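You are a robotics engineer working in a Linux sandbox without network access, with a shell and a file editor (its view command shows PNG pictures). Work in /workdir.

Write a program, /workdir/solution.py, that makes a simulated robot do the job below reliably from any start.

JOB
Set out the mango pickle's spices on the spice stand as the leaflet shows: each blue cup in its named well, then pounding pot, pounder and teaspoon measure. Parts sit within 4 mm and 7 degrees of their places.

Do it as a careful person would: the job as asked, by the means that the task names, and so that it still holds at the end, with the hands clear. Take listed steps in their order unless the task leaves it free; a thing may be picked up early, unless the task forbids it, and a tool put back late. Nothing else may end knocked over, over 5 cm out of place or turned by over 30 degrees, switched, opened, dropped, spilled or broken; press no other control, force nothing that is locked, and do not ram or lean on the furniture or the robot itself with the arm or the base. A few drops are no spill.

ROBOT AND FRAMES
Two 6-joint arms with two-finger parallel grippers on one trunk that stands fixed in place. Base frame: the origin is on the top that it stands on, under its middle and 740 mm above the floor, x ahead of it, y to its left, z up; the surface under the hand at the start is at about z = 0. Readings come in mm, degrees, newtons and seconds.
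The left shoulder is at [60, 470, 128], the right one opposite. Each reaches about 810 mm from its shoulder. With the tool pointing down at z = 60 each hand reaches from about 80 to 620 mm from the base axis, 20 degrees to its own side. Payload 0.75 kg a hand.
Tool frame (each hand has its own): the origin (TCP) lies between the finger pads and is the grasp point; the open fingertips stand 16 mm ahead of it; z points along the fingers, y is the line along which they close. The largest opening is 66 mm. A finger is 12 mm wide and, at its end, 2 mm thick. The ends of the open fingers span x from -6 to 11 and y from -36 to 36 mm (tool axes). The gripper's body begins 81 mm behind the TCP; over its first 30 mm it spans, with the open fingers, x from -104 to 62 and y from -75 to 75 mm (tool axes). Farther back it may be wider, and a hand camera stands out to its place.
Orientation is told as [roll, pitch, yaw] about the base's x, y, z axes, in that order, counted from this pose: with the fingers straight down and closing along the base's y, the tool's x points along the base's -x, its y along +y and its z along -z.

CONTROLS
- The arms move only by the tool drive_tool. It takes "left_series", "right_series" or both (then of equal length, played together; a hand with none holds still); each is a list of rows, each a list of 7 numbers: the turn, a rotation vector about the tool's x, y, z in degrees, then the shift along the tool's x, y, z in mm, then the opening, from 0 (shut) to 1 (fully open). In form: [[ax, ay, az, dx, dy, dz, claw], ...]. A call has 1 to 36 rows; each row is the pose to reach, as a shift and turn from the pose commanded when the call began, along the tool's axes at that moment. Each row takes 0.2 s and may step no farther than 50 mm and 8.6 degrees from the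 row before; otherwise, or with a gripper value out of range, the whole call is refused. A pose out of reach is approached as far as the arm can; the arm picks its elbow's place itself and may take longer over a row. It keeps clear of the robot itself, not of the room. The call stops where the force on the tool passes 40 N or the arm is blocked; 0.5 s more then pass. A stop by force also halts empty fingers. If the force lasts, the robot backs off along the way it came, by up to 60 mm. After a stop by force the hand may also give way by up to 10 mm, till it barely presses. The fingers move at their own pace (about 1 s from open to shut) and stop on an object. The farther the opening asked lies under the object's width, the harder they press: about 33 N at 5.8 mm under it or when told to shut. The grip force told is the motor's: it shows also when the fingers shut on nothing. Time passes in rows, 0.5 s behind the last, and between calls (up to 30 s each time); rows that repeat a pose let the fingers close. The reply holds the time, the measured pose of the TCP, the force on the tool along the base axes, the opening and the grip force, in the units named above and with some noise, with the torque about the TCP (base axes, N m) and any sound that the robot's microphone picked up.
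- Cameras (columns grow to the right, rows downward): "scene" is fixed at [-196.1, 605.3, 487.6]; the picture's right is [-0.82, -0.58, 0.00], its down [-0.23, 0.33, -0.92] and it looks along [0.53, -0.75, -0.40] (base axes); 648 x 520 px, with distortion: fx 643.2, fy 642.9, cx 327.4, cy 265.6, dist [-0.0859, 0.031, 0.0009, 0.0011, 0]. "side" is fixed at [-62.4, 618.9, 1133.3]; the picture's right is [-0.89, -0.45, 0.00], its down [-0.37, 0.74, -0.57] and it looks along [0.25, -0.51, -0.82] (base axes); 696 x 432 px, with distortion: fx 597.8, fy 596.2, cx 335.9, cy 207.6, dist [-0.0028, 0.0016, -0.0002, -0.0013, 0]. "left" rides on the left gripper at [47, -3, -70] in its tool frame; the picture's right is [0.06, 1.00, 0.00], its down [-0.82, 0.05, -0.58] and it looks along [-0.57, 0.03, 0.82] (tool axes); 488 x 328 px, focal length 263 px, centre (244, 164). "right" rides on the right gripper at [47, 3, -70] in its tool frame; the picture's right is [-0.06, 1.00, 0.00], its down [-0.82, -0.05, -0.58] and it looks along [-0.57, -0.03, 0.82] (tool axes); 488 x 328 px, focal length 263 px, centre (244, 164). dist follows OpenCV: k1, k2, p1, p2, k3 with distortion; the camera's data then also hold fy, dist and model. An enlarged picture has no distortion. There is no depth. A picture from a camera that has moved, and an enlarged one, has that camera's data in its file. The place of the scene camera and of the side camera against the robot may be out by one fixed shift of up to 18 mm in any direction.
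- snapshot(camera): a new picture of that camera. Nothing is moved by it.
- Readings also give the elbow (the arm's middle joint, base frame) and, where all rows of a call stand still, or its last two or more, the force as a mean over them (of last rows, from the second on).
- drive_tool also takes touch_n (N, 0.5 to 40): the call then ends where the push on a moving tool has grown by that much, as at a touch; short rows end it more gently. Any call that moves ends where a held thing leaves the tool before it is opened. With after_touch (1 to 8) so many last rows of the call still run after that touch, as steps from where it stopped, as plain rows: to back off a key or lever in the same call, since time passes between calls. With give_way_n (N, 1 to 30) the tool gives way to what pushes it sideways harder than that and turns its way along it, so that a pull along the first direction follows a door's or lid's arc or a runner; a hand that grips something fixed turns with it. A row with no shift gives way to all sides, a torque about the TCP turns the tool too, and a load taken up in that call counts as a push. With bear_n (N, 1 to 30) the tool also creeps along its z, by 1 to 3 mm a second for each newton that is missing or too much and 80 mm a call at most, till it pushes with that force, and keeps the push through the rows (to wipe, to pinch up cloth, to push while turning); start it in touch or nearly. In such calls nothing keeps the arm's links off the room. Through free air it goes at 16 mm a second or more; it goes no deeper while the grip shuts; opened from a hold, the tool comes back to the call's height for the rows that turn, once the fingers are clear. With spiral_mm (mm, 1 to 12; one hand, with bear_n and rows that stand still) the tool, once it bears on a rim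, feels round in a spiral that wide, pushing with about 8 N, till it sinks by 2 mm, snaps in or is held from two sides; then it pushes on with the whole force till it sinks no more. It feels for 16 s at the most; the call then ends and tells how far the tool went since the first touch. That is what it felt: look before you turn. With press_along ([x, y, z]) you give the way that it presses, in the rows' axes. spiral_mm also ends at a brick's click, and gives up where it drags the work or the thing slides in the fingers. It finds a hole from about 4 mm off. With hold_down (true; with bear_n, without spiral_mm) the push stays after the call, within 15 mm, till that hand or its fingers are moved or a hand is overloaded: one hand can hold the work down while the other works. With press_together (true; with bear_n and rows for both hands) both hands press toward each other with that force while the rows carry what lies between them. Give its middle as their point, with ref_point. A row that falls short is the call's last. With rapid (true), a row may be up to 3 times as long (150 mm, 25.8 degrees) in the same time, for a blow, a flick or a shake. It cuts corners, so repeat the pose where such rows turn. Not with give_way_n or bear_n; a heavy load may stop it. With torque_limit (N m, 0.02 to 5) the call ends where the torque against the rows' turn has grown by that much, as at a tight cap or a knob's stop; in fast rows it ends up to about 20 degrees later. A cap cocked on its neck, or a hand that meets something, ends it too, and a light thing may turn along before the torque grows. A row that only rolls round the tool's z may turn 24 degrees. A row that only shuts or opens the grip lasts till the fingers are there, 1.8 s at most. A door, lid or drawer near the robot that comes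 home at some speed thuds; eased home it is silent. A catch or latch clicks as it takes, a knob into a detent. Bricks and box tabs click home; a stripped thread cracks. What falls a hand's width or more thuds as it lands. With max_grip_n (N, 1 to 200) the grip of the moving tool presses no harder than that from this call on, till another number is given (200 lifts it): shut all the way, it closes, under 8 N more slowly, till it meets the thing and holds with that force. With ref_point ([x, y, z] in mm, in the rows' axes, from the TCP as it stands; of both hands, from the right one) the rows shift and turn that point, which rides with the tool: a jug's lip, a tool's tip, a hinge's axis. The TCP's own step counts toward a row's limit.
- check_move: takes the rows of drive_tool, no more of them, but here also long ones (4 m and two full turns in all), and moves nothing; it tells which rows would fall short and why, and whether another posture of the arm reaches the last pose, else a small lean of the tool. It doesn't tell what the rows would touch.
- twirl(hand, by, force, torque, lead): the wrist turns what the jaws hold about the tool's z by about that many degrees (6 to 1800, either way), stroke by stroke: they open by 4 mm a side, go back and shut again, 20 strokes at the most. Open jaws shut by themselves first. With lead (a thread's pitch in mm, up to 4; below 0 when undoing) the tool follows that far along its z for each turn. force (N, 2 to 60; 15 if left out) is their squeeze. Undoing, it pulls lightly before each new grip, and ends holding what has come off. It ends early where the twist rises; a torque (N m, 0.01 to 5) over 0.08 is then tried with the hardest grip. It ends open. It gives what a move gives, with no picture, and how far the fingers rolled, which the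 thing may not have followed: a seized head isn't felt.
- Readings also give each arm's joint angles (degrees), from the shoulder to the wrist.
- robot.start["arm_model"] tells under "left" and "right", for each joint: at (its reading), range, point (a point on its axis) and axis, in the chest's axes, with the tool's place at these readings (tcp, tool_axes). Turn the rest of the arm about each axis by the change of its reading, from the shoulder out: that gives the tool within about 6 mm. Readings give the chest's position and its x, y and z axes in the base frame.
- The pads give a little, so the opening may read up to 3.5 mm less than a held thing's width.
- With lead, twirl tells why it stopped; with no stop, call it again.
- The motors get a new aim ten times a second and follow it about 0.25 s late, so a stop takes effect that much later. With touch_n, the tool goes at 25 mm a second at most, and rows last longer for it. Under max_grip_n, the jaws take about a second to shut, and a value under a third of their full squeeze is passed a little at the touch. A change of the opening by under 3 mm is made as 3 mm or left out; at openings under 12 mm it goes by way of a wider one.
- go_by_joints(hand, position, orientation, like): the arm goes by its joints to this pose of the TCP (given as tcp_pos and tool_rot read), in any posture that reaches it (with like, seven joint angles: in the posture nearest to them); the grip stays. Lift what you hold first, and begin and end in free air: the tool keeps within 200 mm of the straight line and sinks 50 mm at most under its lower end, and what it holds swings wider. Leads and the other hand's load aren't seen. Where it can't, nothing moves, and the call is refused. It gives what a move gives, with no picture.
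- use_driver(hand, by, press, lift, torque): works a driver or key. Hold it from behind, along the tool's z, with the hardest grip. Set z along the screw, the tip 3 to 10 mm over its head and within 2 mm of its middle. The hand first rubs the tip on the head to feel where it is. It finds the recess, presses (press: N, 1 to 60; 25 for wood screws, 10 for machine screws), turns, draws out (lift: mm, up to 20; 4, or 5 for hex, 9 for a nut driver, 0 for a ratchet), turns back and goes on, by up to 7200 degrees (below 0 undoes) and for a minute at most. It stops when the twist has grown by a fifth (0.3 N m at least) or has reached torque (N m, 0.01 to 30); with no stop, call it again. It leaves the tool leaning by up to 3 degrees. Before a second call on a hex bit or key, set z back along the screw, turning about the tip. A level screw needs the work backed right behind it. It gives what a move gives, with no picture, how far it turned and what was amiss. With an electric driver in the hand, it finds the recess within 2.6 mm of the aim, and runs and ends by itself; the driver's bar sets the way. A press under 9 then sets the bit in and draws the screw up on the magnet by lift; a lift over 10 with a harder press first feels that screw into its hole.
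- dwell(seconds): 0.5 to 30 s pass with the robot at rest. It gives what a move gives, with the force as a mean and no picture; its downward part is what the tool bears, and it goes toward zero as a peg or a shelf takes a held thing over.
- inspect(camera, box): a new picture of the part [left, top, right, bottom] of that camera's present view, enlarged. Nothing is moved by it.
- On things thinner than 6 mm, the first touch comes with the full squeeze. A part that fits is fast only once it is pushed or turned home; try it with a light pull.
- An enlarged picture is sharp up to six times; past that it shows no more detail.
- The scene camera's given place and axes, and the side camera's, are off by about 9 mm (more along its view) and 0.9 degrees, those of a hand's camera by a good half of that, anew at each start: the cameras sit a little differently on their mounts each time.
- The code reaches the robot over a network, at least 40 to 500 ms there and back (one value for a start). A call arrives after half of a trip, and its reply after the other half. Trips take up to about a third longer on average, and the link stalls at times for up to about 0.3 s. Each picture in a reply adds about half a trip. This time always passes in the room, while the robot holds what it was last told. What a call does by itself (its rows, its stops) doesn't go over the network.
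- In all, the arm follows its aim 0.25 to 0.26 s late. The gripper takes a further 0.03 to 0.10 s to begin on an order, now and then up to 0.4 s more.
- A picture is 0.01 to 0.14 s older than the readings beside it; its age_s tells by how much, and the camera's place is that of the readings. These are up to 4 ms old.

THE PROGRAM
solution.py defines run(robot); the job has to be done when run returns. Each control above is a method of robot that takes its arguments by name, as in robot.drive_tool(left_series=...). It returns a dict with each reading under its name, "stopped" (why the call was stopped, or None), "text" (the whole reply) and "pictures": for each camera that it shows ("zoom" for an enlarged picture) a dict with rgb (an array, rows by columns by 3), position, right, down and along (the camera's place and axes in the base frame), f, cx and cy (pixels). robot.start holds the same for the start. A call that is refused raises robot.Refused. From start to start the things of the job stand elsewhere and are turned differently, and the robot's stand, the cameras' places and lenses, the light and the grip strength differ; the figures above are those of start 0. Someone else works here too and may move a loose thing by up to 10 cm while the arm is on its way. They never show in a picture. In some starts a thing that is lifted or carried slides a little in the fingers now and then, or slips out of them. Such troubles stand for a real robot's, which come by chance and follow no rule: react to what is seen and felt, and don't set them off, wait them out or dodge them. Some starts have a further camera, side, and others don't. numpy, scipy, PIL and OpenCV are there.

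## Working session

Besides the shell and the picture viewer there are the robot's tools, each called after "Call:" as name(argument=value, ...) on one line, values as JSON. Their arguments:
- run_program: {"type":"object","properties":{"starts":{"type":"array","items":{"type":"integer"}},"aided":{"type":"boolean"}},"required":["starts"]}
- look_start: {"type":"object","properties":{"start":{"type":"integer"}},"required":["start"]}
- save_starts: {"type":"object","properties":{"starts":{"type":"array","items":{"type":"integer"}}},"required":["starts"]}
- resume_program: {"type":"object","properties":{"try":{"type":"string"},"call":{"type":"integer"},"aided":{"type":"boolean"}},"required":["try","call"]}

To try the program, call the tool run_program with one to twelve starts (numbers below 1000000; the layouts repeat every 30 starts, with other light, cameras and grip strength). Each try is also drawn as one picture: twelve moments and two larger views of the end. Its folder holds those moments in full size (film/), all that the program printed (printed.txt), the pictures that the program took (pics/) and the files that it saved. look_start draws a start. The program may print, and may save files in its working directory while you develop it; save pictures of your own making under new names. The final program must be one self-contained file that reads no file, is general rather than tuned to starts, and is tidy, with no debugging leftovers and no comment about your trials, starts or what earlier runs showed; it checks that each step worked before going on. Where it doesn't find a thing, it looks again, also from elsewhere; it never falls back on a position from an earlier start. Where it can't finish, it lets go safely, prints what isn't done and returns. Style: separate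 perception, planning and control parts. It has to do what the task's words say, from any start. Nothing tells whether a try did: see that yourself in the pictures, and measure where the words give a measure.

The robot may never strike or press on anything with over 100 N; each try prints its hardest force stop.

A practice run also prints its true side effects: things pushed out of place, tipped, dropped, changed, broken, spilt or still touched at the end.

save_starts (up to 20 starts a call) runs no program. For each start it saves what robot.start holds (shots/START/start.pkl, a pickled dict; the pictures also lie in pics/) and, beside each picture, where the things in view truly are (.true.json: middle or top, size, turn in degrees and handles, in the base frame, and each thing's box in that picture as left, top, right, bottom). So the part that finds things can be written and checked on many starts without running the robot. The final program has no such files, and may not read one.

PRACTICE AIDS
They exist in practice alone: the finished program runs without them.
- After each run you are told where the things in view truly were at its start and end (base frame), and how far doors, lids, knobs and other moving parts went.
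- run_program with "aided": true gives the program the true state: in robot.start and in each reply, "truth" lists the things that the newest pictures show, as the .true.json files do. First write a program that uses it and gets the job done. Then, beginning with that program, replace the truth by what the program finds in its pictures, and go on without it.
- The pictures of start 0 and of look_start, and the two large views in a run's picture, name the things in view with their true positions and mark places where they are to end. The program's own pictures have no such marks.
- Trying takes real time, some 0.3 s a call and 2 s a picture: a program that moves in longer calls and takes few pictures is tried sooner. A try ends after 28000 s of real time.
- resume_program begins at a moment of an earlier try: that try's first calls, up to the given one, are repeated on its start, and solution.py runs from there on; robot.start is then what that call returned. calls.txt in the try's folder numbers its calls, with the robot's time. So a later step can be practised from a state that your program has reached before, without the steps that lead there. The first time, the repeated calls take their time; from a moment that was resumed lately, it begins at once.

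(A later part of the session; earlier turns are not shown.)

```bash
cd /workdir && ls -la . src dev && cat build.py && wc -l src/*.py
```

```text
.:
total 104
drwxr-xr-x  9 agent agent  4096 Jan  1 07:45 .
drwxr-xr-x 22 root  root   4096 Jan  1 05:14 ..
-rw-r--r--  1 agent agent   330 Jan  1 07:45 build.py
drwxr-xr-x  2 agent agent  4096 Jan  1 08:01 dev
drwxr-xr-x  2 agent agent  4096 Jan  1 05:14 pics
drwxr-xr-x 24 agent agent  4096 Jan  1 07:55 runs
drwxr-xr-x 32 agent agent  4096 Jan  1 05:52 shots
-rw-r--r--  1 agent agent 53959 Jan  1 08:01 solution.py
drwxr-xr-x  2 agent agent  4096 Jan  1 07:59 src
drwxr-xr-x  3 agent agent  4096 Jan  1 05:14 start0
-rw-r--r--  1 agent agent   727 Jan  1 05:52 summary.py
drwxr-xr-x  2 agent agent  4096 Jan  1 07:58 view

dev:
total 15704
drwxr-xr-x 2 agent agent     4096 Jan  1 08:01 .
drwxr-xr-x 9 agent agent     4096 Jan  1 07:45 ..
-rw-r--r-- 1 agent agent     2206 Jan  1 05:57 base0.py
-rw-r--r-- 1 agent agent     1586 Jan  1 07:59 data.py
-rw-r--r-- 1 agent agent      810 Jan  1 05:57 e1.py
-rw-r--r-- 1 agent agent     2025 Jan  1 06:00 e2.py
-rw-r--r-- 1 agent agent     1759 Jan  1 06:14 e3.py
-rw-r--r-- 1 agent agent     3328 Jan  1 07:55 e4.py
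-rw-r--r-- 1 agent agent      644 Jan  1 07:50 e5.py
-rw-r--r-- 1 agent agent     3565 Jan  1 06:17 fing.py
-rw-r--r-- 1 agent agent      372 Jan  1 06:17 finger.pkl
-rw-r--r-- 1 agent agent     7425 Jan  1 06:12 fit0.py
-rw-r--r-- 1 agent agent     1568 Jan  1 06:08 fit1.py
-rw-r--r-- 1 agent agent     1384 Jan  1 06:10 fit2.py
-rw-r--r-- 1 agent agent      848 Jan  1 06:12 fit3.py
-rw-r--r-- 1 agent agent     2397 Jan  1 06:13 fit4.py
-rw-r--r-- 1 agent agent      682 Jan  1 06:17 fr1.py
-rw-r--r-- 1 agent agent      415 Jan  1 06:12 g.pkl
-rw-r--r-- 1 agent agent     1080 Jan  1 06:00 kin0.py
-rw-r--r-- 1 agent agent     1393 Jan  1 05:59 m1.py
-rw-r--r-- 1 agent agent      384 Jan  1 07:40 m2.py
-rw-r--r-- 1 agent agent      722 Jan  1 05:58 mosaic.py
-rw-r--r-- 1 agent agent     1204 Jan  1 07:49 p1.py
-rw-r--r-- 1 agent agent   634001 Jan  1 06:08 poses.pkl
-rw-r--r-- 1 agent agent 14552074 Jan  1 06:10 poses1.pkl
-rw-r--r-- 1 agent agent   691978 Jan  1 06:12 poses2.pkl
-rw-r--r-- 1 agent agent      586 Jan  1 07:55 rec.py
-rw-r--r-- 1 agent agent     1423 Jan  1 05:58 rect.py
-rw-r--r-- 1 agent agent    53959 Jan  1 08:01 sol.py
-rw-r--r-- 1 agent agent      714 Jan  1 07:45 t1.py
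-rw-r--r-- 1 agent agent     1040 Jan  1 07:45 t2.py
-rw-r--r-- 1 agent agent      226 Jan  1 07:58 t3.py
-rw-r--r-- 1 agent agent     2757 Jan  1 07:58 t4.py
-rw-r--r-- 1 agent agent     1287 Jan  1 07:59 t5.py
-rw-r--r-- 1 agent agent      959 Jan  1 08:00 t6.py
-rw-r--r-- 1 agent agent     1296 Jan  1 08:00 t7.py
-rw-r--r-- 1 agent agent     1541 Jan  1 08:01 t8.py
-rw-r--r-- 1 agent agent     1136 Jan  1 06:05 top.py

src:
total 72
drwxr-xr-x 2 agent agent  4096 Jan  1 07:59 .
drwxr-xr-x 9 agent agent  4096 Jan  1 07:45 ..
-rw-r--r-- 1 agent agent 13737 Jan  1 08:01 a_model.py
-rw-r--r-- 1 agent agent  4596 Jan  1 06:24 b_calib.py
-rw-r--r-- 1 agent agent 12189 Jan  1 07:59 c1_view.py
-rw-r--r-- 1 agent agent  7760 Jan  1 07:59 c2_parts.py
-rw-r--r-- 1 agent agent  2008 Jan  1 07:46 c3_scene.py
-rw-r--r-- 1 agent agent  7489 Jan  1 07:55 d_plan.py
-rw-r--r-- 1 agent agent  6180 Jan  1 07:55 e_control.py
"""python build.py [tail.py]: joins src/*.py into solution.py; a tail (dev only) is appended."""
import glob,sys
text=''.join(open(f).read() for f in sorted(glob.glob('/workdir/src/*.py')))
open('/workdir/dev/sol.py','w').write(text)
for t in sys.argv[1:]: text+='\n\n'+open(t).read()
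open('/workdir/solution.py','w').write(text)
  308 src/a_model.py
   89 src/b_calib.py
  235 src/c1_view.py
  157 src/c2_parts.py
   53 src/c3_scene.py
  136 src/d_plan.py
  126 src/e_control.py
 1104 total
```

```bash
cd /workdir && cat src/a_model.py src/b_calib.py
```

```text
"""Set out the mango pickle's spices on the spice stand.

The hand cameras do all the seeing. The stand serves as a calibration target, so that
parts and hands are known in the *table frame*: origin on the table under the stand's
middle, x towards the stand's back, y to the left, z up. Lengths are mm, angles radians.

The file has five parts: models, calibration, perception, planning and control; the job
that ties them together comes last.
"""
import itertools
from dataclasses import dataclass, field

import cv2
import numpy as np
from scipy.optimize import linear_sum_assignment
from scipy.spatial.transform import Rotation

# ======================================================================================
# Models: rigid motions, the robot, the stand and the parts
# ======================================================================================

DEG = np.pi / 180
DOWN = np.diag([-1.0, 1.0, -1.0])  # the tool's axes with the fingers straight down
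inv = np.linalg.inv
norm = np.linalg.norm


def rigid(rotation=np.eye(3), position=(0, 0, 0)):
    """4x4 poses from rotations and positions; either may be a stack."""
    rotation, position = np.asarray(rotation, float), np.asarray(position, float)
    pose = np.zeros(np.broadcast_shapes(rotation.shape[:-2], position.shape[:-1]) + (4, 4))
    pose[..., :3, :3], pose[..., :3, 3], pose[..., 3, 3] = rotation, position, 1
    return pose


def turn(axis, angle):
    """Rotation matrices about axis 0, 1 or 2."""
    angle = np.asarray(angle, float)
    i, j = (axis + 1) % 3, (axis + 2) % 3
    rotation = np.zeros(angle.shape + (3, 3))
    rotation[..., axis, axis] = 1
    rotation[..., i, i] = rotation[..., j, j] = np.cos(angle)
    rotation[..., j, i], rotation[..., i, j] = np.sin(angle), -np.sin(angle)
    return rotation


def from_twist(twist):
    """Poses from (rotation vector, shift)."""
    twist = np.asarray(twist, float)
    return rigid(Rotation.from_rotvec(twist[..., :3]).as_matrix(), twist[..., 3:])


def to_twist(pose):
    return np.concatenate([Rotation.from_matrix(pose[..., :3, :3]).as_rotvec(), pose[..., :3, 3]], -1)


def carry(pose, points):
    """Points (n, 3) as each of the poses places them."""
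    return np.asarray(points, float) @ np.swapaxes(pose[..., :3, :3], -1, -2) + pose[..., None, :3, 3]


def shifted(pose, shift):
    return rigid(position=shift) @ pose


def wrap(angle):
    return (angle + np.pi) % (2 * np.pi) - np.pi


def upright(position, yaw=0.0):
    return rigid(turn(2, yaw), position)


def yaw_of(pose):
    return np.arctan2(pose[..., 1, 0], pose[..., 0, 0])


def lean_of(pose):
    """The angle between a part's axis and the vertical."""
    return np.arccos(np.clip(pose[..., 2, 2], -1, 1))


def tool_pose(position, yaw, pitch=0.0, roll=0.0):
    return rigid(turn(2, yaw) @ turn(1, pitch) @ turn(0, roll) @ DOWN, position)


def tool_angles(pose):
    """Yaw, pitch and roll of a tool pose."""
    return Rotation.from_matrix(pose[..., :3, :3] @ DOWN).as_euler("ZYX")


def ring(centre, radius, count):
    """Points and anticlockwise tangents of a level circle."""
    angle = np.arange(count) * 2 * np.pi / count
    cos, sin, zero = np.cos(angle), np.sin(angle), np.zeros(count)
    return np.asarray(centre) + radius * np.c_[cos, sin, zero], np.c_[-sin, cos, zero]


def line(start, end, count):
    """Points and tangents of a segment, without its ends."""
    start, end = np.asarray(start, float), np.asarray(end, float)
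    share = np.arange(1, count + 1)[:, None] / (count + 1)
    return start + share * (end - start), np.tile((end - start) / norm(end - start), (count, 1))


def join(pieces):
    """Concatenate tuples of arrays column by column."""
    return tuple(np.concatenate(column) for column in zip(*pieces))


def lattice(*axes):
    return np.array(list(itertools.product(*axes)), float)


# ---- The arms ------------------------------------------------------------------------

HANDS = ("left", "right")
SIDE = {"left": 1, "right": -1}
SHOULDER = {hand: np.array([60.0, 470.0 * side, 128.0]) for hand, side in SIDE.items()}
UPPER_ARM, FOREARM, HAND_LENGTH = np.array([60.0, 0.0, 300.0]), 300.0, 200.0
WRIST_TO_TOOL = np.array([[0.0, 0.0, 1.0], [0.0, 1.0, 0.0], [-1.0, 0.0, 0.0]])
FULL_OPENING = 66.0
FINGERTIP = np.array([3.0, 0.0, 16.0])  # midway between the fingers' ends, tool frame


def forward_kinematics(hand, joints):
    """The tool's pose in the base frame for six joint angles, counted as on the right arm."""
    q = np.moveaxis(np.asarray(joints), -1, 0)
    upper = turn(2, q[0]) @ turn(1, q[1])
    fore = upper @ turn(1, q[2] - np.pi / 2)
    axes = fore @ turn(0, q[3]) @ turn(1, q[4]) @ turn(0, q[5]) @ WRIST_TO_TOOL
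    wrist = SHOULDER[hand] + upper @ UPPER_ARM + FOREARM * fore[..., 0]
    return rigid(axes, wrist + HAND_LENGTH * axes[..., 2])


def wrist_from_shoulder(hand, pose):
    return pose[..., :3, 3] - HAND_LENGTH * pose[..., :3, 2] - SHOULDER[hand]


def drawn_in(hand, pose, span):
    """The pose moved level towards the shoulder, if need be, till the wrist is within this span."""
    wrist = wrist_from_shoulder(hand, pose)
    share = min(np.sqrt(span ** 2 - wrist[2] ** 2) / norm(wrist[:2]), 1)
    return shifted(pose, (*(share - 1) * wrist[:2], 0))


def inverse_kinematics(hand, pose):
    """The elbow-up joint angles for tool poses in the base frame."""
    wrist = wrist_from_shoulder(hand, pose)
    upper, crook = norm(UPPER_ARM), np.arctan2(UPPER_ARM[0], UPPER_ARM[2])
    span = np.clip(norm(wrist, axis=-1), 20, upper + FOREARM - 0.01)
    waist = np.arctan2(wrist[..., 1], wrist[..., 0])
    shoulder = (np.arctan2(norm(wrist[..., :2], axis=-1), wrist[..., 2]) - crook
                - np.arccos((upper ** 2 + span ** 2 - FOREARM ** 2) / (2 * upper * span)))
    elbow = np.pi + crook - np.arccos((upper ** 2 + FOREARM ** 2 - span ** 2) / (2 * upper * FOREARM))
    fore = turn(2, waist) @ turn(1, shoulder + elbow - np.pi / 2)
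    rest = np.swapaxes(fore, -1, -2) @ pose[..., :3, :3] @ WRIST_TO_TOOL.T
    return np.stack([waist, shoulder, elbow, np.arctan2(rest[..., 1, 0], -rest[..., 2, 0]),
                     np.arccos(np.clip(rest[..., 0, 0], -1, 1)),
                     np.arctan2(rest[..., 0, 1], rest[..., 0, 2])], -1)


def gravity_load(joints):
    """The weight's torque on each joint, in rough proportion."""
    q = np.moveaxis(np.asarray(joints), -1, 0)
    dip = q[1] + q[2] - np.pi / 2
    wrist = 0.25 * (np.cos(dip) * np.cos(q[4]) - np.sin(dip) * np.sin(q[4]) * np.cos(q[3]))
    elbow = 0.6 * np.cos(dip) + wrist
    return np.stack([0 * dip, np.sin(q[1] + 0.2) + elbow, elbow, 0 * dip, wrist, 0 * dip], -1)


# A finger's cross-sections: z, its span in x, its span in y beyond half the opening.
FINGER_SECTIONS = np.array([[16, -2, 8.2, 0, 2.3], [-14, -12.7, 14.3, 3, 14.8], [-33, -20, 19, 5, 23],
                            [-42, -28, 27, 6, 26], [-52, -28, 27, 6, 26], [-70, -20, 20, 6, 26]])


def finger_corners(opening, side, depths):
    """Corners of one finger's cross-sections at these tool z."""
    table = FINGER_SECTIONS[::-1]
    back, front, inner, outer = (np.interp(depths, table[:, 0], table[:, k]) for k in range(1, 5))
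    return np.concatenate([np.c_[x, side * (opening / 2 + y), depths]
                           for x in (back, (back + front) / 2, front) for y in (inner, outer)])


# ---- The stand -----------------------------------------------------------------------

SPICES = ("turmeric", "chilli", "hing", "mustard", "salt")
ORDER = SPICES + ("pot", "pounder", "spoon")  # the leaflet's steps
BOARD_TOP, STAND_TOP = 8.0, 38.0
BOARD_HALF, STAND_HALF = np.array([120.0, 330.0]), np.array([102.0, 134.0])
WELL_FLOOR, HOLE_FLOOR, PEG_TOP = 28.0, 14.0, 50.0
POT_WELL, POUNDER_HOLE = np.array([-32.0, 0.0]), np.array([-78.0, 78.0])
SPOKE = {name: (2 - k) * 42 * DEG for k, name in enumerate(SPICES)}
WELLS = {name: POT_WELL + 96 * np.array([np.cos(a), np.sin(a)]) for name, a in SPOKE.items()}
PEGS = lattice((-87.5, -68.5), (-117, -57))
PEG_HALF = np.array([2.5, 5.0])
WOOD, WHITE = np.array([160.0, 100.0, 60.0]), np.array([215.0, 215.0, 212.0])
LABEL_COLOUR = dict(zip(SPICES, np.array([[235.0, 195, 70], [205, 80, 60], [225, 222, 180],
                                          [70, 65, 45], [235, 235, 235]])))

# Where each part's foot belongs. A cup's label lies on its -x side, the spoon's bowl on its +x side.
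PLACES = {name: upright([*WELLS[name], WELL_FLOOR]) for name in SPICES}
PLACES["pot"] = upright([*POT_WELL, WELL_FLOOR])
PLACES["pounder"] = upright([*POUNDER_HOLE, HOLE_FLOOR])
PLACES["spoon"] = upright([-78.0, -66.5, STAND_TOP], 90 * DEG)


def rectangle(half, z):
    """Corners of a level rectangle about the origin, anticlockwise."""
    return np.c_[np.array([[-1, -1], [1, -1], [1, 1], [-1, 1]]) * half, np.full(4, z)]


def label_corners(name):
    spoke = upright([*POT_WELL, 0], SPOKE[name])
    return carry(spoke, rectangle((6.55, 20.1), STAND_TOP) + [59.3, 0, 0])


# ---- The parts -----------------------------------------------------------------------

class Turned:
    """A solid of revolution standing on the origin, given by (radius, height) pairs."""

    def __init__(self, profile, material=None, bore=0.0):
        self.radii, self.heights = np.array(profile, float).T
        self.radius, self.height = self.radii.max(), self.heights[-1]
        self.material, self.hollow = material, bore
        self.skin = np.concatenate([ring((0, 0, z), r, 16)[0] for r, z in profile])
        # points that show the part's material (weight above zero) or its contents (below zero)
        if bore:
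            points = np.vstack([ring((0, 0, self.height), bore + 0.5, 24)[0], ring((0, 0, self.height - 3), 10, 6)[0]])
            self.probes = points, np.repeat([1.0, -1.0], [24, 6])
        else:
            heights = np.linspace(0.25, 0.95, 4) * self.height
            points = np.vstack([ring((0, 0, z), np.interp(z, self.heights, self.radii) - 1, 10)[0] for z in heights])
            self.probes = points, np.ones(len(points))

    def distance(self, points):
        """Roughly how far points lie outside the solid; negative inside."""
        z = points[..., 2]
        radial = norm(points[..., :2], axis=-1) - np.interp(z, self.heights, self.radii)
        return corner_distance(radial, np.maximum(-z, z - self.height))

    def creases(self, eye):
        """Points and tangents that may lie on the outline as seen from the eye."""
        pieces = [ring((0, 0, z), r, int(2.4 * r) + 12) for r, z in zip(self.radii, self.heights)]
        bearing, reach = np.arctan2(eye[1], eye[0]), max(norm(eye[:2]), 1e-6)
        for r0, r1, z0, z1 in zip(self.radii, self.radii[1:], self.heights, self.heights[1:]):
            cosine = (r0 - (z0 - eye[2]) * (r1 - r0) / (z1 - z0)) / reach
            if abs(cosine) < 1 and z1 - z0 > 4:
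                for angle in bearing + np.arccos(cosine) * np.array([-1, 1]):
                    cos, sin = np.cos(angle), np.sin(angle)
                    pieces.append(line((r0 * cos, r0 * sin, z0), (r1 * cos, r1 * sin, z1), int((z1 - z0) / 2.5)))
        return join(pieces)

    def mouth(self):
        """The inner edge of the rim."""
        return ring((0, 0, self.height), self.hollow, 60)

    def hulls(self):
        """Convex pieces that together cover the solid."""
        return [self.skin[k:k + 32] for k in range(0, len(self.skin) - 16, 16)]


class Spoon:
    """The teaspoon measure, lying along x about its middle with the bowl at +x."""
    BOWL = Turned([(14.2, 0), (15, 1), (15, 16)])
    BOWL_AT = np.array([44.5, 0.0, 0.0])
    HANDLE_AT, HANDLE_HALF = np.array([-14.25, 0.0, 7.0]), np.array([45.25, 5.8, 6.8])
    radius, height, material, hollow = 60.0, 16.0, "pale wood", 0.0

    def __init__(self):
        self.handle = self.HANDLE_AT + lattice(*[(-1, 1)] * 3) * self.HANDLE_HALF
        self.skin = np.vstack([self.BOWL.skin + self.BOWL_AT,
                               self.HANDLE_AT + lattice(np.linspace(-1, 1, 8), (-1, 1), (-1, 1)) * self.HANDLE_HALF])
        points = np.vstack([lattice(np.linspace(-56, 22, 5), (-4, 4), (12,)), ring(self.BOWL_AT + [0, 0, 15], 13, 8)[0],
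                            lattice((-50, -10), (-17, 17), (7,))])
        self.probes = points, np.repeat([1.0, -1.0], [18, 4])

    def distance(self, points):
        return np.minimum(self.BOWL.distance(points - self.BOWL_AT),
                          box_distance(points - self.HANDLE_AT, self.HANDLE_HALF))

    def creases(self, eye):
        points, tangents = self.BOWL.creases(eye - self.BOWL_AT)
        sides = [line(a, b, 24 if a[0] != b[0] else 6) for a, b in itertools.combinations(self.handle, 2)
                 if np.count_nonzero(a != b) == 1]
        return join([(points + self.BOWL_AT, tangents)] + sides)

    def hulls(self):
        return [self.BOWL.skin + self.BOWL_AT, self.handle]


def corner_distance(first, second):
    """Distance to the meet of two half spaces at right angles, from the distance to each."""
    return np.hypot(np.maximum(first, 0), np.maximum(second, 0)) + np.minimum(np.maximum(first, second), 0)


def box_distance(points, half):
    beyond = np.abs(points) - half
    return norm(np.maximum(beyond, 0), axis=-1) + np.minimum(beyond.max(-1), 0)


CUP = Turned([(23.4, 0), (24.85, 1.5), (24.85, 35.8)], "blue", bore=23.2)
POT = Turned([(26, 0), (27, 1), (27, 12.5), (25.2, 17), (25.2, 40), (27.9, 48.8), (27.2, 50)], "brass")
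POUNDER = Turned([(7, 0), (11, 4), (11, 23), (7, 39.5), (6.9, 87), (9.5, 93), (9.5, 101.8), (5.8, 106)], "brass")
HOLDER = Turned([(20, 0), (20, 20)])  # the pounder's socket on the work board
SPOON = Spoon()
SHAPES = {**dict.fromkeys(SPICES, CUP), "pot": POT, "pounder": POUNDER, "spoon": SPOON}


# ======================================================================================
# Calibration: where the hands and their cameras truly are
# ======================================================================================

class Calibration:
    """A Kalman filter over the stand's place and the errors in both arms' readings."""
    ARM_SPREAD = {"joints": np.array([1.0, 0.7, 0.7, 3.0, 3.0, 3.0]) * DEG,
                  "flex": np.array([0.01, 0.5, 0.7, 0.01, 1.5, 0.01]) * DEG,
                  "base": np.array([5.0, 5.0, 4.0]),
                  "mount": np.r_[[0.5 * DEG] * 3, 5.0, 4.0, 6.0],
                  "local": np.r_[[0.15 * DEG] * 3, 0.7, 0.7, 0.9]}
    LOCAL_RANGE = 15 * DEG  # joint travel over which the local error is renewed

    def __init__(self, mounts):
        self.nominal_mount = mounts
        self.slots, spread = {"stand": slice(0, 3)}, [300.0, 300.0, 30 * DEG]
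        for hand, (key, values) in itertools.product(HANDS, self.ARM_SPREAD.items()):
            self.slots[hand, key] = slice(len(spread), len(spread) + len(values))
            spread += list(values)
        self.spread = np.array(spread)
        self.state, self.covariance = np.zeros(len(spread)), np.diag(self.spread ** 2)
        self.posture = {}

    def stand(self, state=None):
        """The table frame in the base frame."""
        x, y, yaw = (self.state if state is None else state)[self.slots["stand"]]
        return upright((x, y, 0), yaw)

    def seed_stand(self, pose):
        self.state[self.slots["stand"]] = *pose[:2, 3], yaw_of(pose)

    def mount(self, hand, state=None):
        """The camera in the tool frame."""
        state = self.state if state is None else state
        return self.nominal_mount[hand] @ from_twist(state[self.slots[hand, "mount"]])

    def tool(self, hand, reading, state=None):
        """The tool's true pose in the table frame for a pose as the robot reads it."""
        state = self.state if state is None else state
        offsets, flex, base, local = (state[self.slots[hand, key]] for key in ("joints", "flex", "base", "local"))
        joints = inverse_kinematics(hand, reading)
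        pose = forward_kinematics(hand, joints + offsets + flex * gravity_load(joints))
        pose = rigid(from_twist(local)[:3, :3] @ pose[..., :3, :3], pose[..., :3, 3] + base + local[3:])
        return inv(self.stand(state)) @ pose

    def camera(self, hand, reading, state=None):
        return self.tool(hand, reading, state) @ self.mount(hand, state)

    def reading_for(self, hand, pose):
        """What the robot has to read for the tool to be truly at this pose."""
        reading = self.stand() @ pose
        for _ in range(4):
            reading = reading @ inv(self.tool(hand, reading)) @ pose
        return reading

    def note_posture(self, hand, reading):
        """Let the local error fade as the arm leaves the posture where it was measured."""
        joints = inverse_kinematics(hand, reading)
        travel = norm((joints - self.posture.get(hand, joints)) * [1, 1, 1, 0.5, 0.5, 0.3])
        self.posture[hand] = joints
        keep = np.ones(len(self.state))
        keep[self.slots[hand, "local"]] = np.exp(-travel / self.LOCAL_RANGE)
        self.state *= keep
        self.covariance = self.covariance * np.outer(keep, keep) + np.diag((1 - keep ** 2) * self.spread ** 2)

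    def _linearise(self, predict, state):
        pose, steps = predict(state), 1e-4 * self.spread
        moved = np.array([predict(state + step) for step in np.diag(steps)])
        return pose, to_twist(inv(pose) @ moved).T / steps

    def expect(self, predict):
        """The pose that predict(state) gives at present, and its information matrix."""
        pose, jacobian = self._linearise(predict, self.state)
        return pose, inv(jacobian @ self.covariance @ jacobian.T + np.eye(6) * 1e-9)

    def update(self, predict, fit):
        """Take in a fit of the pose that predict(state) models."""
        state = self.state
        for _ in range(3):
            pose, jacobian = self._linearise(predict, state)
            prior = jacobian @ self.covariance @ jacobian.T
            gain = self.covariance @ jacobian.T @ inv(np.eye(6) + fit.information @ prior)
            miss = to_twist(inv(fit.pose) @ pose) + jacobian @ (self.state - state)
            state = self.state - gain @ (fit.information @ miss + fit.gradient)
        self.state = state
        self.covariance = self.covariance - gain @ fit.information @ jacobian @ self.covariance
        self.covariance = (self.covariance + self.covariance.T) / 2
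```

```bash
cd /workdir && cat src/c1_view.py
```

```text
# ======================================================================================
# Perception: fitting the models to the hand cameras' pictures
# ======================================================================================

class View:
    """One picture of a hand camera, with the readings that go with it."""

    def __init__(self, hand, picture, reading, opening):
        self.hand, self.reading, self.opening = hand, reading, opening
        self.rgb = cv2.GaussianBlur(picture["rgb"].astype(np.float32), (0, 0), 0.6)
        self.focal, self.centre = picture["f"], np.array([picture["cx"], picture["cy"]]) - 0.5
        self.frame = np.pad(np.ones(np.subtract(self.rgb.shape[:2], 4), np.uint8), 2)
        self.free = self.frame  # the pixels that the fingers leave free
        self.pose = None  # the camera in the table frame
        self.tint = self.materials = None

    def project(self, pose, points):
        """Pixels of an object's points, for its pose in the camera's frame."""
        local = carry(pose, points)
        return self.centre + self.focal * local[..., :2] / np.maximum(local[..., 2:], 1.0)

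    def pixels(self, points):
        """Pixels of points in the table frame."""
        return self.project(inv(self.pose), points)

    def ground(self, pixels, height):
        """Where the rays through these pixels meet a level plane."""
        rays = np.c_[(pixels - self.centre) / self.focal, np.ones(len(pixels))] @ self.pose[:3, :3].T
        return self.pose[:3, 3] + rays * (height - self.pose[2, 3]) / np.minimum(rays[:, 2:], -1e-3)

    def cover(self, pose, hulls, margin):
        """The pixels that these convex bodies cover, grown by a margin in mm."""
        mask = np.zeros_like(self.frame)
        for hull in hulls:
            depth = carry(pose, hull)[:, 2]
            if depth.min() > 1:
                outline = cv2.convexHull(self.project(pose, hull).round().astype(np.int32))
                cv2.fillConvexPoly(mask, outline, 1)
                cv2.polylines(mask, [outline], True, 1, 1 + int(2 * margin * self.focal / depth.max()))
        return mask

    def free_of(self, parts, margin=3.0):
        """The pixels that show neither the fingers nor these parts."""
        free = self.free.copy()
        for part in parts:
            free[self.cover(inv(self.pose) @ part.pose, part.shape.hulls(), margin) > 0] = 0
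        return free

    def mask_fingers(self, mount):
        hulls = [finger_corners(self.opening, side, FINGER_SECTIONS[k:k + 2, 0])
                 for side in (-1, 1) for k in range(len(FINGER_SECTIONS) - 1)]
        self.free = self.frame & ~self.cover(inv(mount), hulls, 1.0)


def sample(image, pixels, interpolation=cv2.INTER_LINEAR):
    """An image's values at pixels (..., 2); zero outside it."""
    flat = np.clip(pixels.reshape(-1, 2), -9999, 9999).astype(np.float32)
    grid = np.resize(flat, (len(flat) // 1024 + 1, 1024, 2))
    values = cv2.remap(image, grid, None, interpolation)
    return values.reshape(-1, *image.shape[2:])[:len(flat)].reshape(pixels.shape[:-1] + image.shape[2:])


def shows(mask, pixels):
    return sample(mask, pixels, cv2.INTER_NEAREST) > 0


def edge_set(curve, step=(0, 0, 0), weight=1.0):
    """Model edges: points, tangents, the colour change towards the tangent's right, weights."""
    points, tangents = curve
    return points, tangents, np.tile(np.asarray(step, float), (len(points), 1)), np.full(len(points), weight)


def find_edges(image, pixels, normals, steps, reach):
    """Offset along each normal to the best matching edge, and how clear that edge is (0 to 1)."""
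    offsets = np.arange(-reach - 1, reach + 1.01, 0.5)
    probes = pixels[:, None] + offsets[:, None] * normals[:, None]
    sideways = normals[:, None, ::-1] * [1, -1]
    profile = sum(sample(image, probes + k * sideways) for k in (-1, 0, 1)) / 3
    level = np.maximum(profile.mean(1, keepdims=True), 20)
    profile = level * (profile / level) ** 2.2 / 2.2  # undo the camera's gamma
    slope, offsets = profile[:, 2:] - profile[:, :-2], offsets[1:-1]
    size = norm(steps, axis=1, keepdims=True)
    score = np.where(size > 0, np.einsum("nsc,nc->ns", slope, steps / (size + 1e-9)), norm(slope, axis=2))
    rows, peak = np.arange(len(pixels)), np.argmax((score * np.exp(-0.5 * (offsets / reach) ** 2))[:, 1:-1], 1) + 1
    for _ in range(2):
        uphill = np.argmax([score[rows, peak + k] for k in (-1, 0, 1)], 0) - 1
        peak = np.clip(peak + uphill, 1, len(offsets) - 2)
    before, top, after = (score[rows, peak + k] for k in (-1, 0, 1))
    offset = offsets[peak] + 0.5 * np.clip(0.5 * (before - after) / np.minimum(before - 2 * top + after, -1e-6), -1, 1)
    return offset, np.where((top >= before) & (top >= after) & (top > 5), np.clip(top / 25, 0, 1), 0)


@dataclass
class Fit:
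    """A pose in the camera's frame, with what the picture alone tells about it."""
    pose: np.ndarray
    information: np.ndarray
    gradient: np.ndarray
    seen: float  # the summed weight of the model edges in view
    matched: float  # and of those that the picture bears out

    @property
    def support(self):
        return self.matched / max(self.seen, 1.0)


def fit_edges(view, image, free, model, pose, prior, reaches, tolerance=1.0):
    """Move a model's edges onto the picture's, searching less far each round.

    model(eye) gives the edges to be seen from a point in the model's frame;
    prior is the expected pose with its information matrix.
    """
    fit = Fit(pose, np.zeros((6, 6)), np.zeros(6), 0.0, 0.0)
    for reach in reaches:
        edges = model(inv(pose)[:3, 3])
        pixels = view.project(pose, edges[0])
        normals = (view.project(pose, edges[0] + 0.1 * edges[1]) - pixels)[:, ::-1] * [-1, 1]
        normals /= norm(normals, axis=1, keepdims=True) + 1e-12
        inside = np.all([shows(free, pixels + k * reach * normals) for k in (-1, 0, 1)], 0)
        if inside.sum() < 6:
            continue
        points, steps, weights, normals = edges[0][inside], edges[2][inside], edges[3][inside], normals[inside]
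        offsets, clarity = find_edges(image, pixels[inside], normals, steps, reach)
        found = pixels[inside] + offsets[:, None] * normals
        for _ in range(4):
            local = carry(pose, points)
            miss = ((view.project(pose, points) - found) * normals).sum(1)
            pull = np.c_[normals, -(normals * local[:, :2]).sum(1) / local[:, 2]] * view.focal / local[:, 2:]
            pull = pull @ pose[:3, :3]
            jacobian = np.c_[np.cross(points, pull), pull]
            trust = weights * clarity / (1 + (miss / (0.25 * reach)) ** 2) / (0.3 * reach) ** 2
            fit = Fit(pose, jacobian.T @ (trust[:, None] * jacobian), jacobian.T @ (trust * miss),
                      weights.sum(), weights[(clarity > 0) & (np.abs(miss) < tolerance)].sum())
            gradient = fit.gradient + prior[1] @ to_twist(inv(prior[0]) @ pose)
            pose = pose @ from_twist(-np.linalg.solve(fit.information + prior[1], gradient))
    return fit


# ---- The fingers tell how the camera sits on the hand ---------------------------------

def nominal_mount(picture, reading):
    axes = Rotation.from_matrix(np.transpose([picture["right"], picture["down"], picture["along"]]))
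    return inv(reading) @ rigid(axes.as_matrix(), picture["position"])


def fit_fingers(view, prior):
    """The tool's pose in the camera's frame, from the fingers' outlines."""
    outline = [((14.26, 14.8, -14), (8.1, 2.17, 15.95), 14), ((7, 0, 16.2), (-1.75, -0.15, 15.9), 5),
               ((-1.75, -0.15, 15.9), (-16.25, 3.9, -24), 14)]
    pieces = []
    for side, (start, end, count) in itertools.product((-1, 1), outline):
        points, tangents = line(*((np.array([start, end]) + [0, view.opening / 2, 0]) * [1, side, 1]), count)
        pieces.append(edge_set((points, side * tangents), (1, 1, 1)))
    fits = [fit_edges(view, view.rgb, view.frame, lambda eye: join(pieces), shifted(prior[0], shift), prior,
                      (30, 20, 20, 12, 12, 8, 5, 3, 2)) for shift in lattice((0, -7, 7), (0, -9, 9), (0,))]
    return max(fits, key=lambda fit: fit.matched)


# ---- The stand -----------------------------------------------------------------------

def _printed_edges():
    pieces = [edge_set(ring((*POT_WELL, STAND_TOP), 29.2, 48), weight=0.2),
              edge_set(ring((*POUNDER_HOLE, STAND_TOP), 12.8, 24), weight=0.2)]
    for name in SPICES:
        corners = label_corners(name)
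        pieces += [edge_set(line(corners[k], corners[(k + 1) % 4], (4, 13)[k % 2]), WOOD - LABEL_COLOUR[name])
                   for k in range(4)]
        pieces.append(edge_set(ring((*WELLS[name], STAND_TOP), 26.4, 48), weight=0.2))
    return join(pieces)


PRINTED_EDGES = _printed_edges()


def stand_edges(eye):
    """The labels, the wells and the stand's outline against the work board."""
    pieces, corners = [PRINTED_EDGES], rectangle(STAND_HALF, STAND_TOP)
    for start, end in zip(corners, np.roll(corners, -1, 0)):
        drop = [0, 0, BOARD_TOP - STAND_TOP] if np.cross(end - start, [0, 0, 1]) @ (eye - start) > 0 else 0
        pieces.append(edge_set(line(start + drop, end + drop, 40), WHITE - WOOD, 0.5))
    return join(pieces)


def fit_stand(view, free, pose, prior):
    return fit_edges(view, view.rgb, free, stand_edges, pose, prior, (10, 8, 5, 3, 2, 2))


class StandFinder:
    """Finds the stand in a picture from above, where the camera's pose is only roughly known."""
    CELL = 2.0

    def __init__(self):
        plan = np.full((130, 166, 3), WHITE, np.float32)
        plan[:5] = plan[-5:] = WOOD
        middle = np.array(plan.shape[1::-1]) / 2 - 0.5
        for corners, colour in [(rectangle(STAND_HALF, 0), WOOD)] + [(label_corners(n), LABEL_COLOUR[n]) for n in SPICES]:
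            outline = np.round(16 * (corners[:, 1::-1] / self.CELL + middle)).astype(np.int32)
            cv2.fillConvexPoly(plan, outline, colour.tolist(), shift=4)
        self.templates = {}
        for degrees in range(-12, 13, 3):
            turned = cv2.warpAffine(plan, cv2.getRotationMatrix2D(middle, degrees, 1), plan.shape[1::-1],
                                    borderMode=cv2.BORDER_REPLICATE)
            self.templates[degrees * DEG] = self._contrast(turned, np.ones(plan.shape[:2]))

    def _contrast(self, image, known):
        logs, known = np.log(image + 10), known.astype(np.float32)[..., None]
        layers = np.dstack([logs.mean(2), -2 * np.diff(logs, axis=2)]) * known
        fine, broad = (cv2.GaussianBlur(layers, (0, 0), width / self.CELL)
                       / (cv2.GaussianBlur(known, (0, 0), width / self.CELL)[..., None] + 1e-4) for width in (2.5, 9))
        return np.tanh(4 * (fine - broad) * known)

    def _match(self, view, free, pose, span):
        """The stand's pose in the camera's frame, sought in the plane of its top as pose has it."""
        size = np.array(self.templates[0].shape[:2])
        xs, ys = ((np.arange(n) - (n - 1) / 2) * self.CELL for n in size + 2 * int(span / self.CELL))
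        pixels = view.project(pose, np.stack(np.broadcast_arrays(xs[:, None], ys, STAND_TOP), -1))
        plan = self._contrast(sample(view.rgb, pixels), shows(free, pixels))
        scores = np.array([cv2.matchTemplate(plan, template, cv2.TM_CCORR) for template in self.templates.values()])
        best, *cell = np.unravel_index(scores.argmax(), scores.shape)
        shift = (cell - (np.array(scores.shape[1:]) - 1) / 2) * self.CELL
        return pose @ upright((*shift, 0), list(self.templates)[best])

    def find(self, view, free, pose, span):
        """The best fit within span of the expected pose, or None."""
        best, loose = None, np.diag([100.0] * 3 + [1e-3] * 3)
        for lean in sorted(lattice((0, 4, -4), (0, 4, -4), (0,)), key=norm):
            start = self._match(view, free, from_twist(np.r_[lean * DEG, 0, 0, 0]) @ pose, span)
            fit = fit_stand(view, free, start, (start, loose))
            if fit.matched > 70 and fit.support > (best.support if best else 0.55):
                best = fit
                if best.support > 0.7:
                    break
        return best
```

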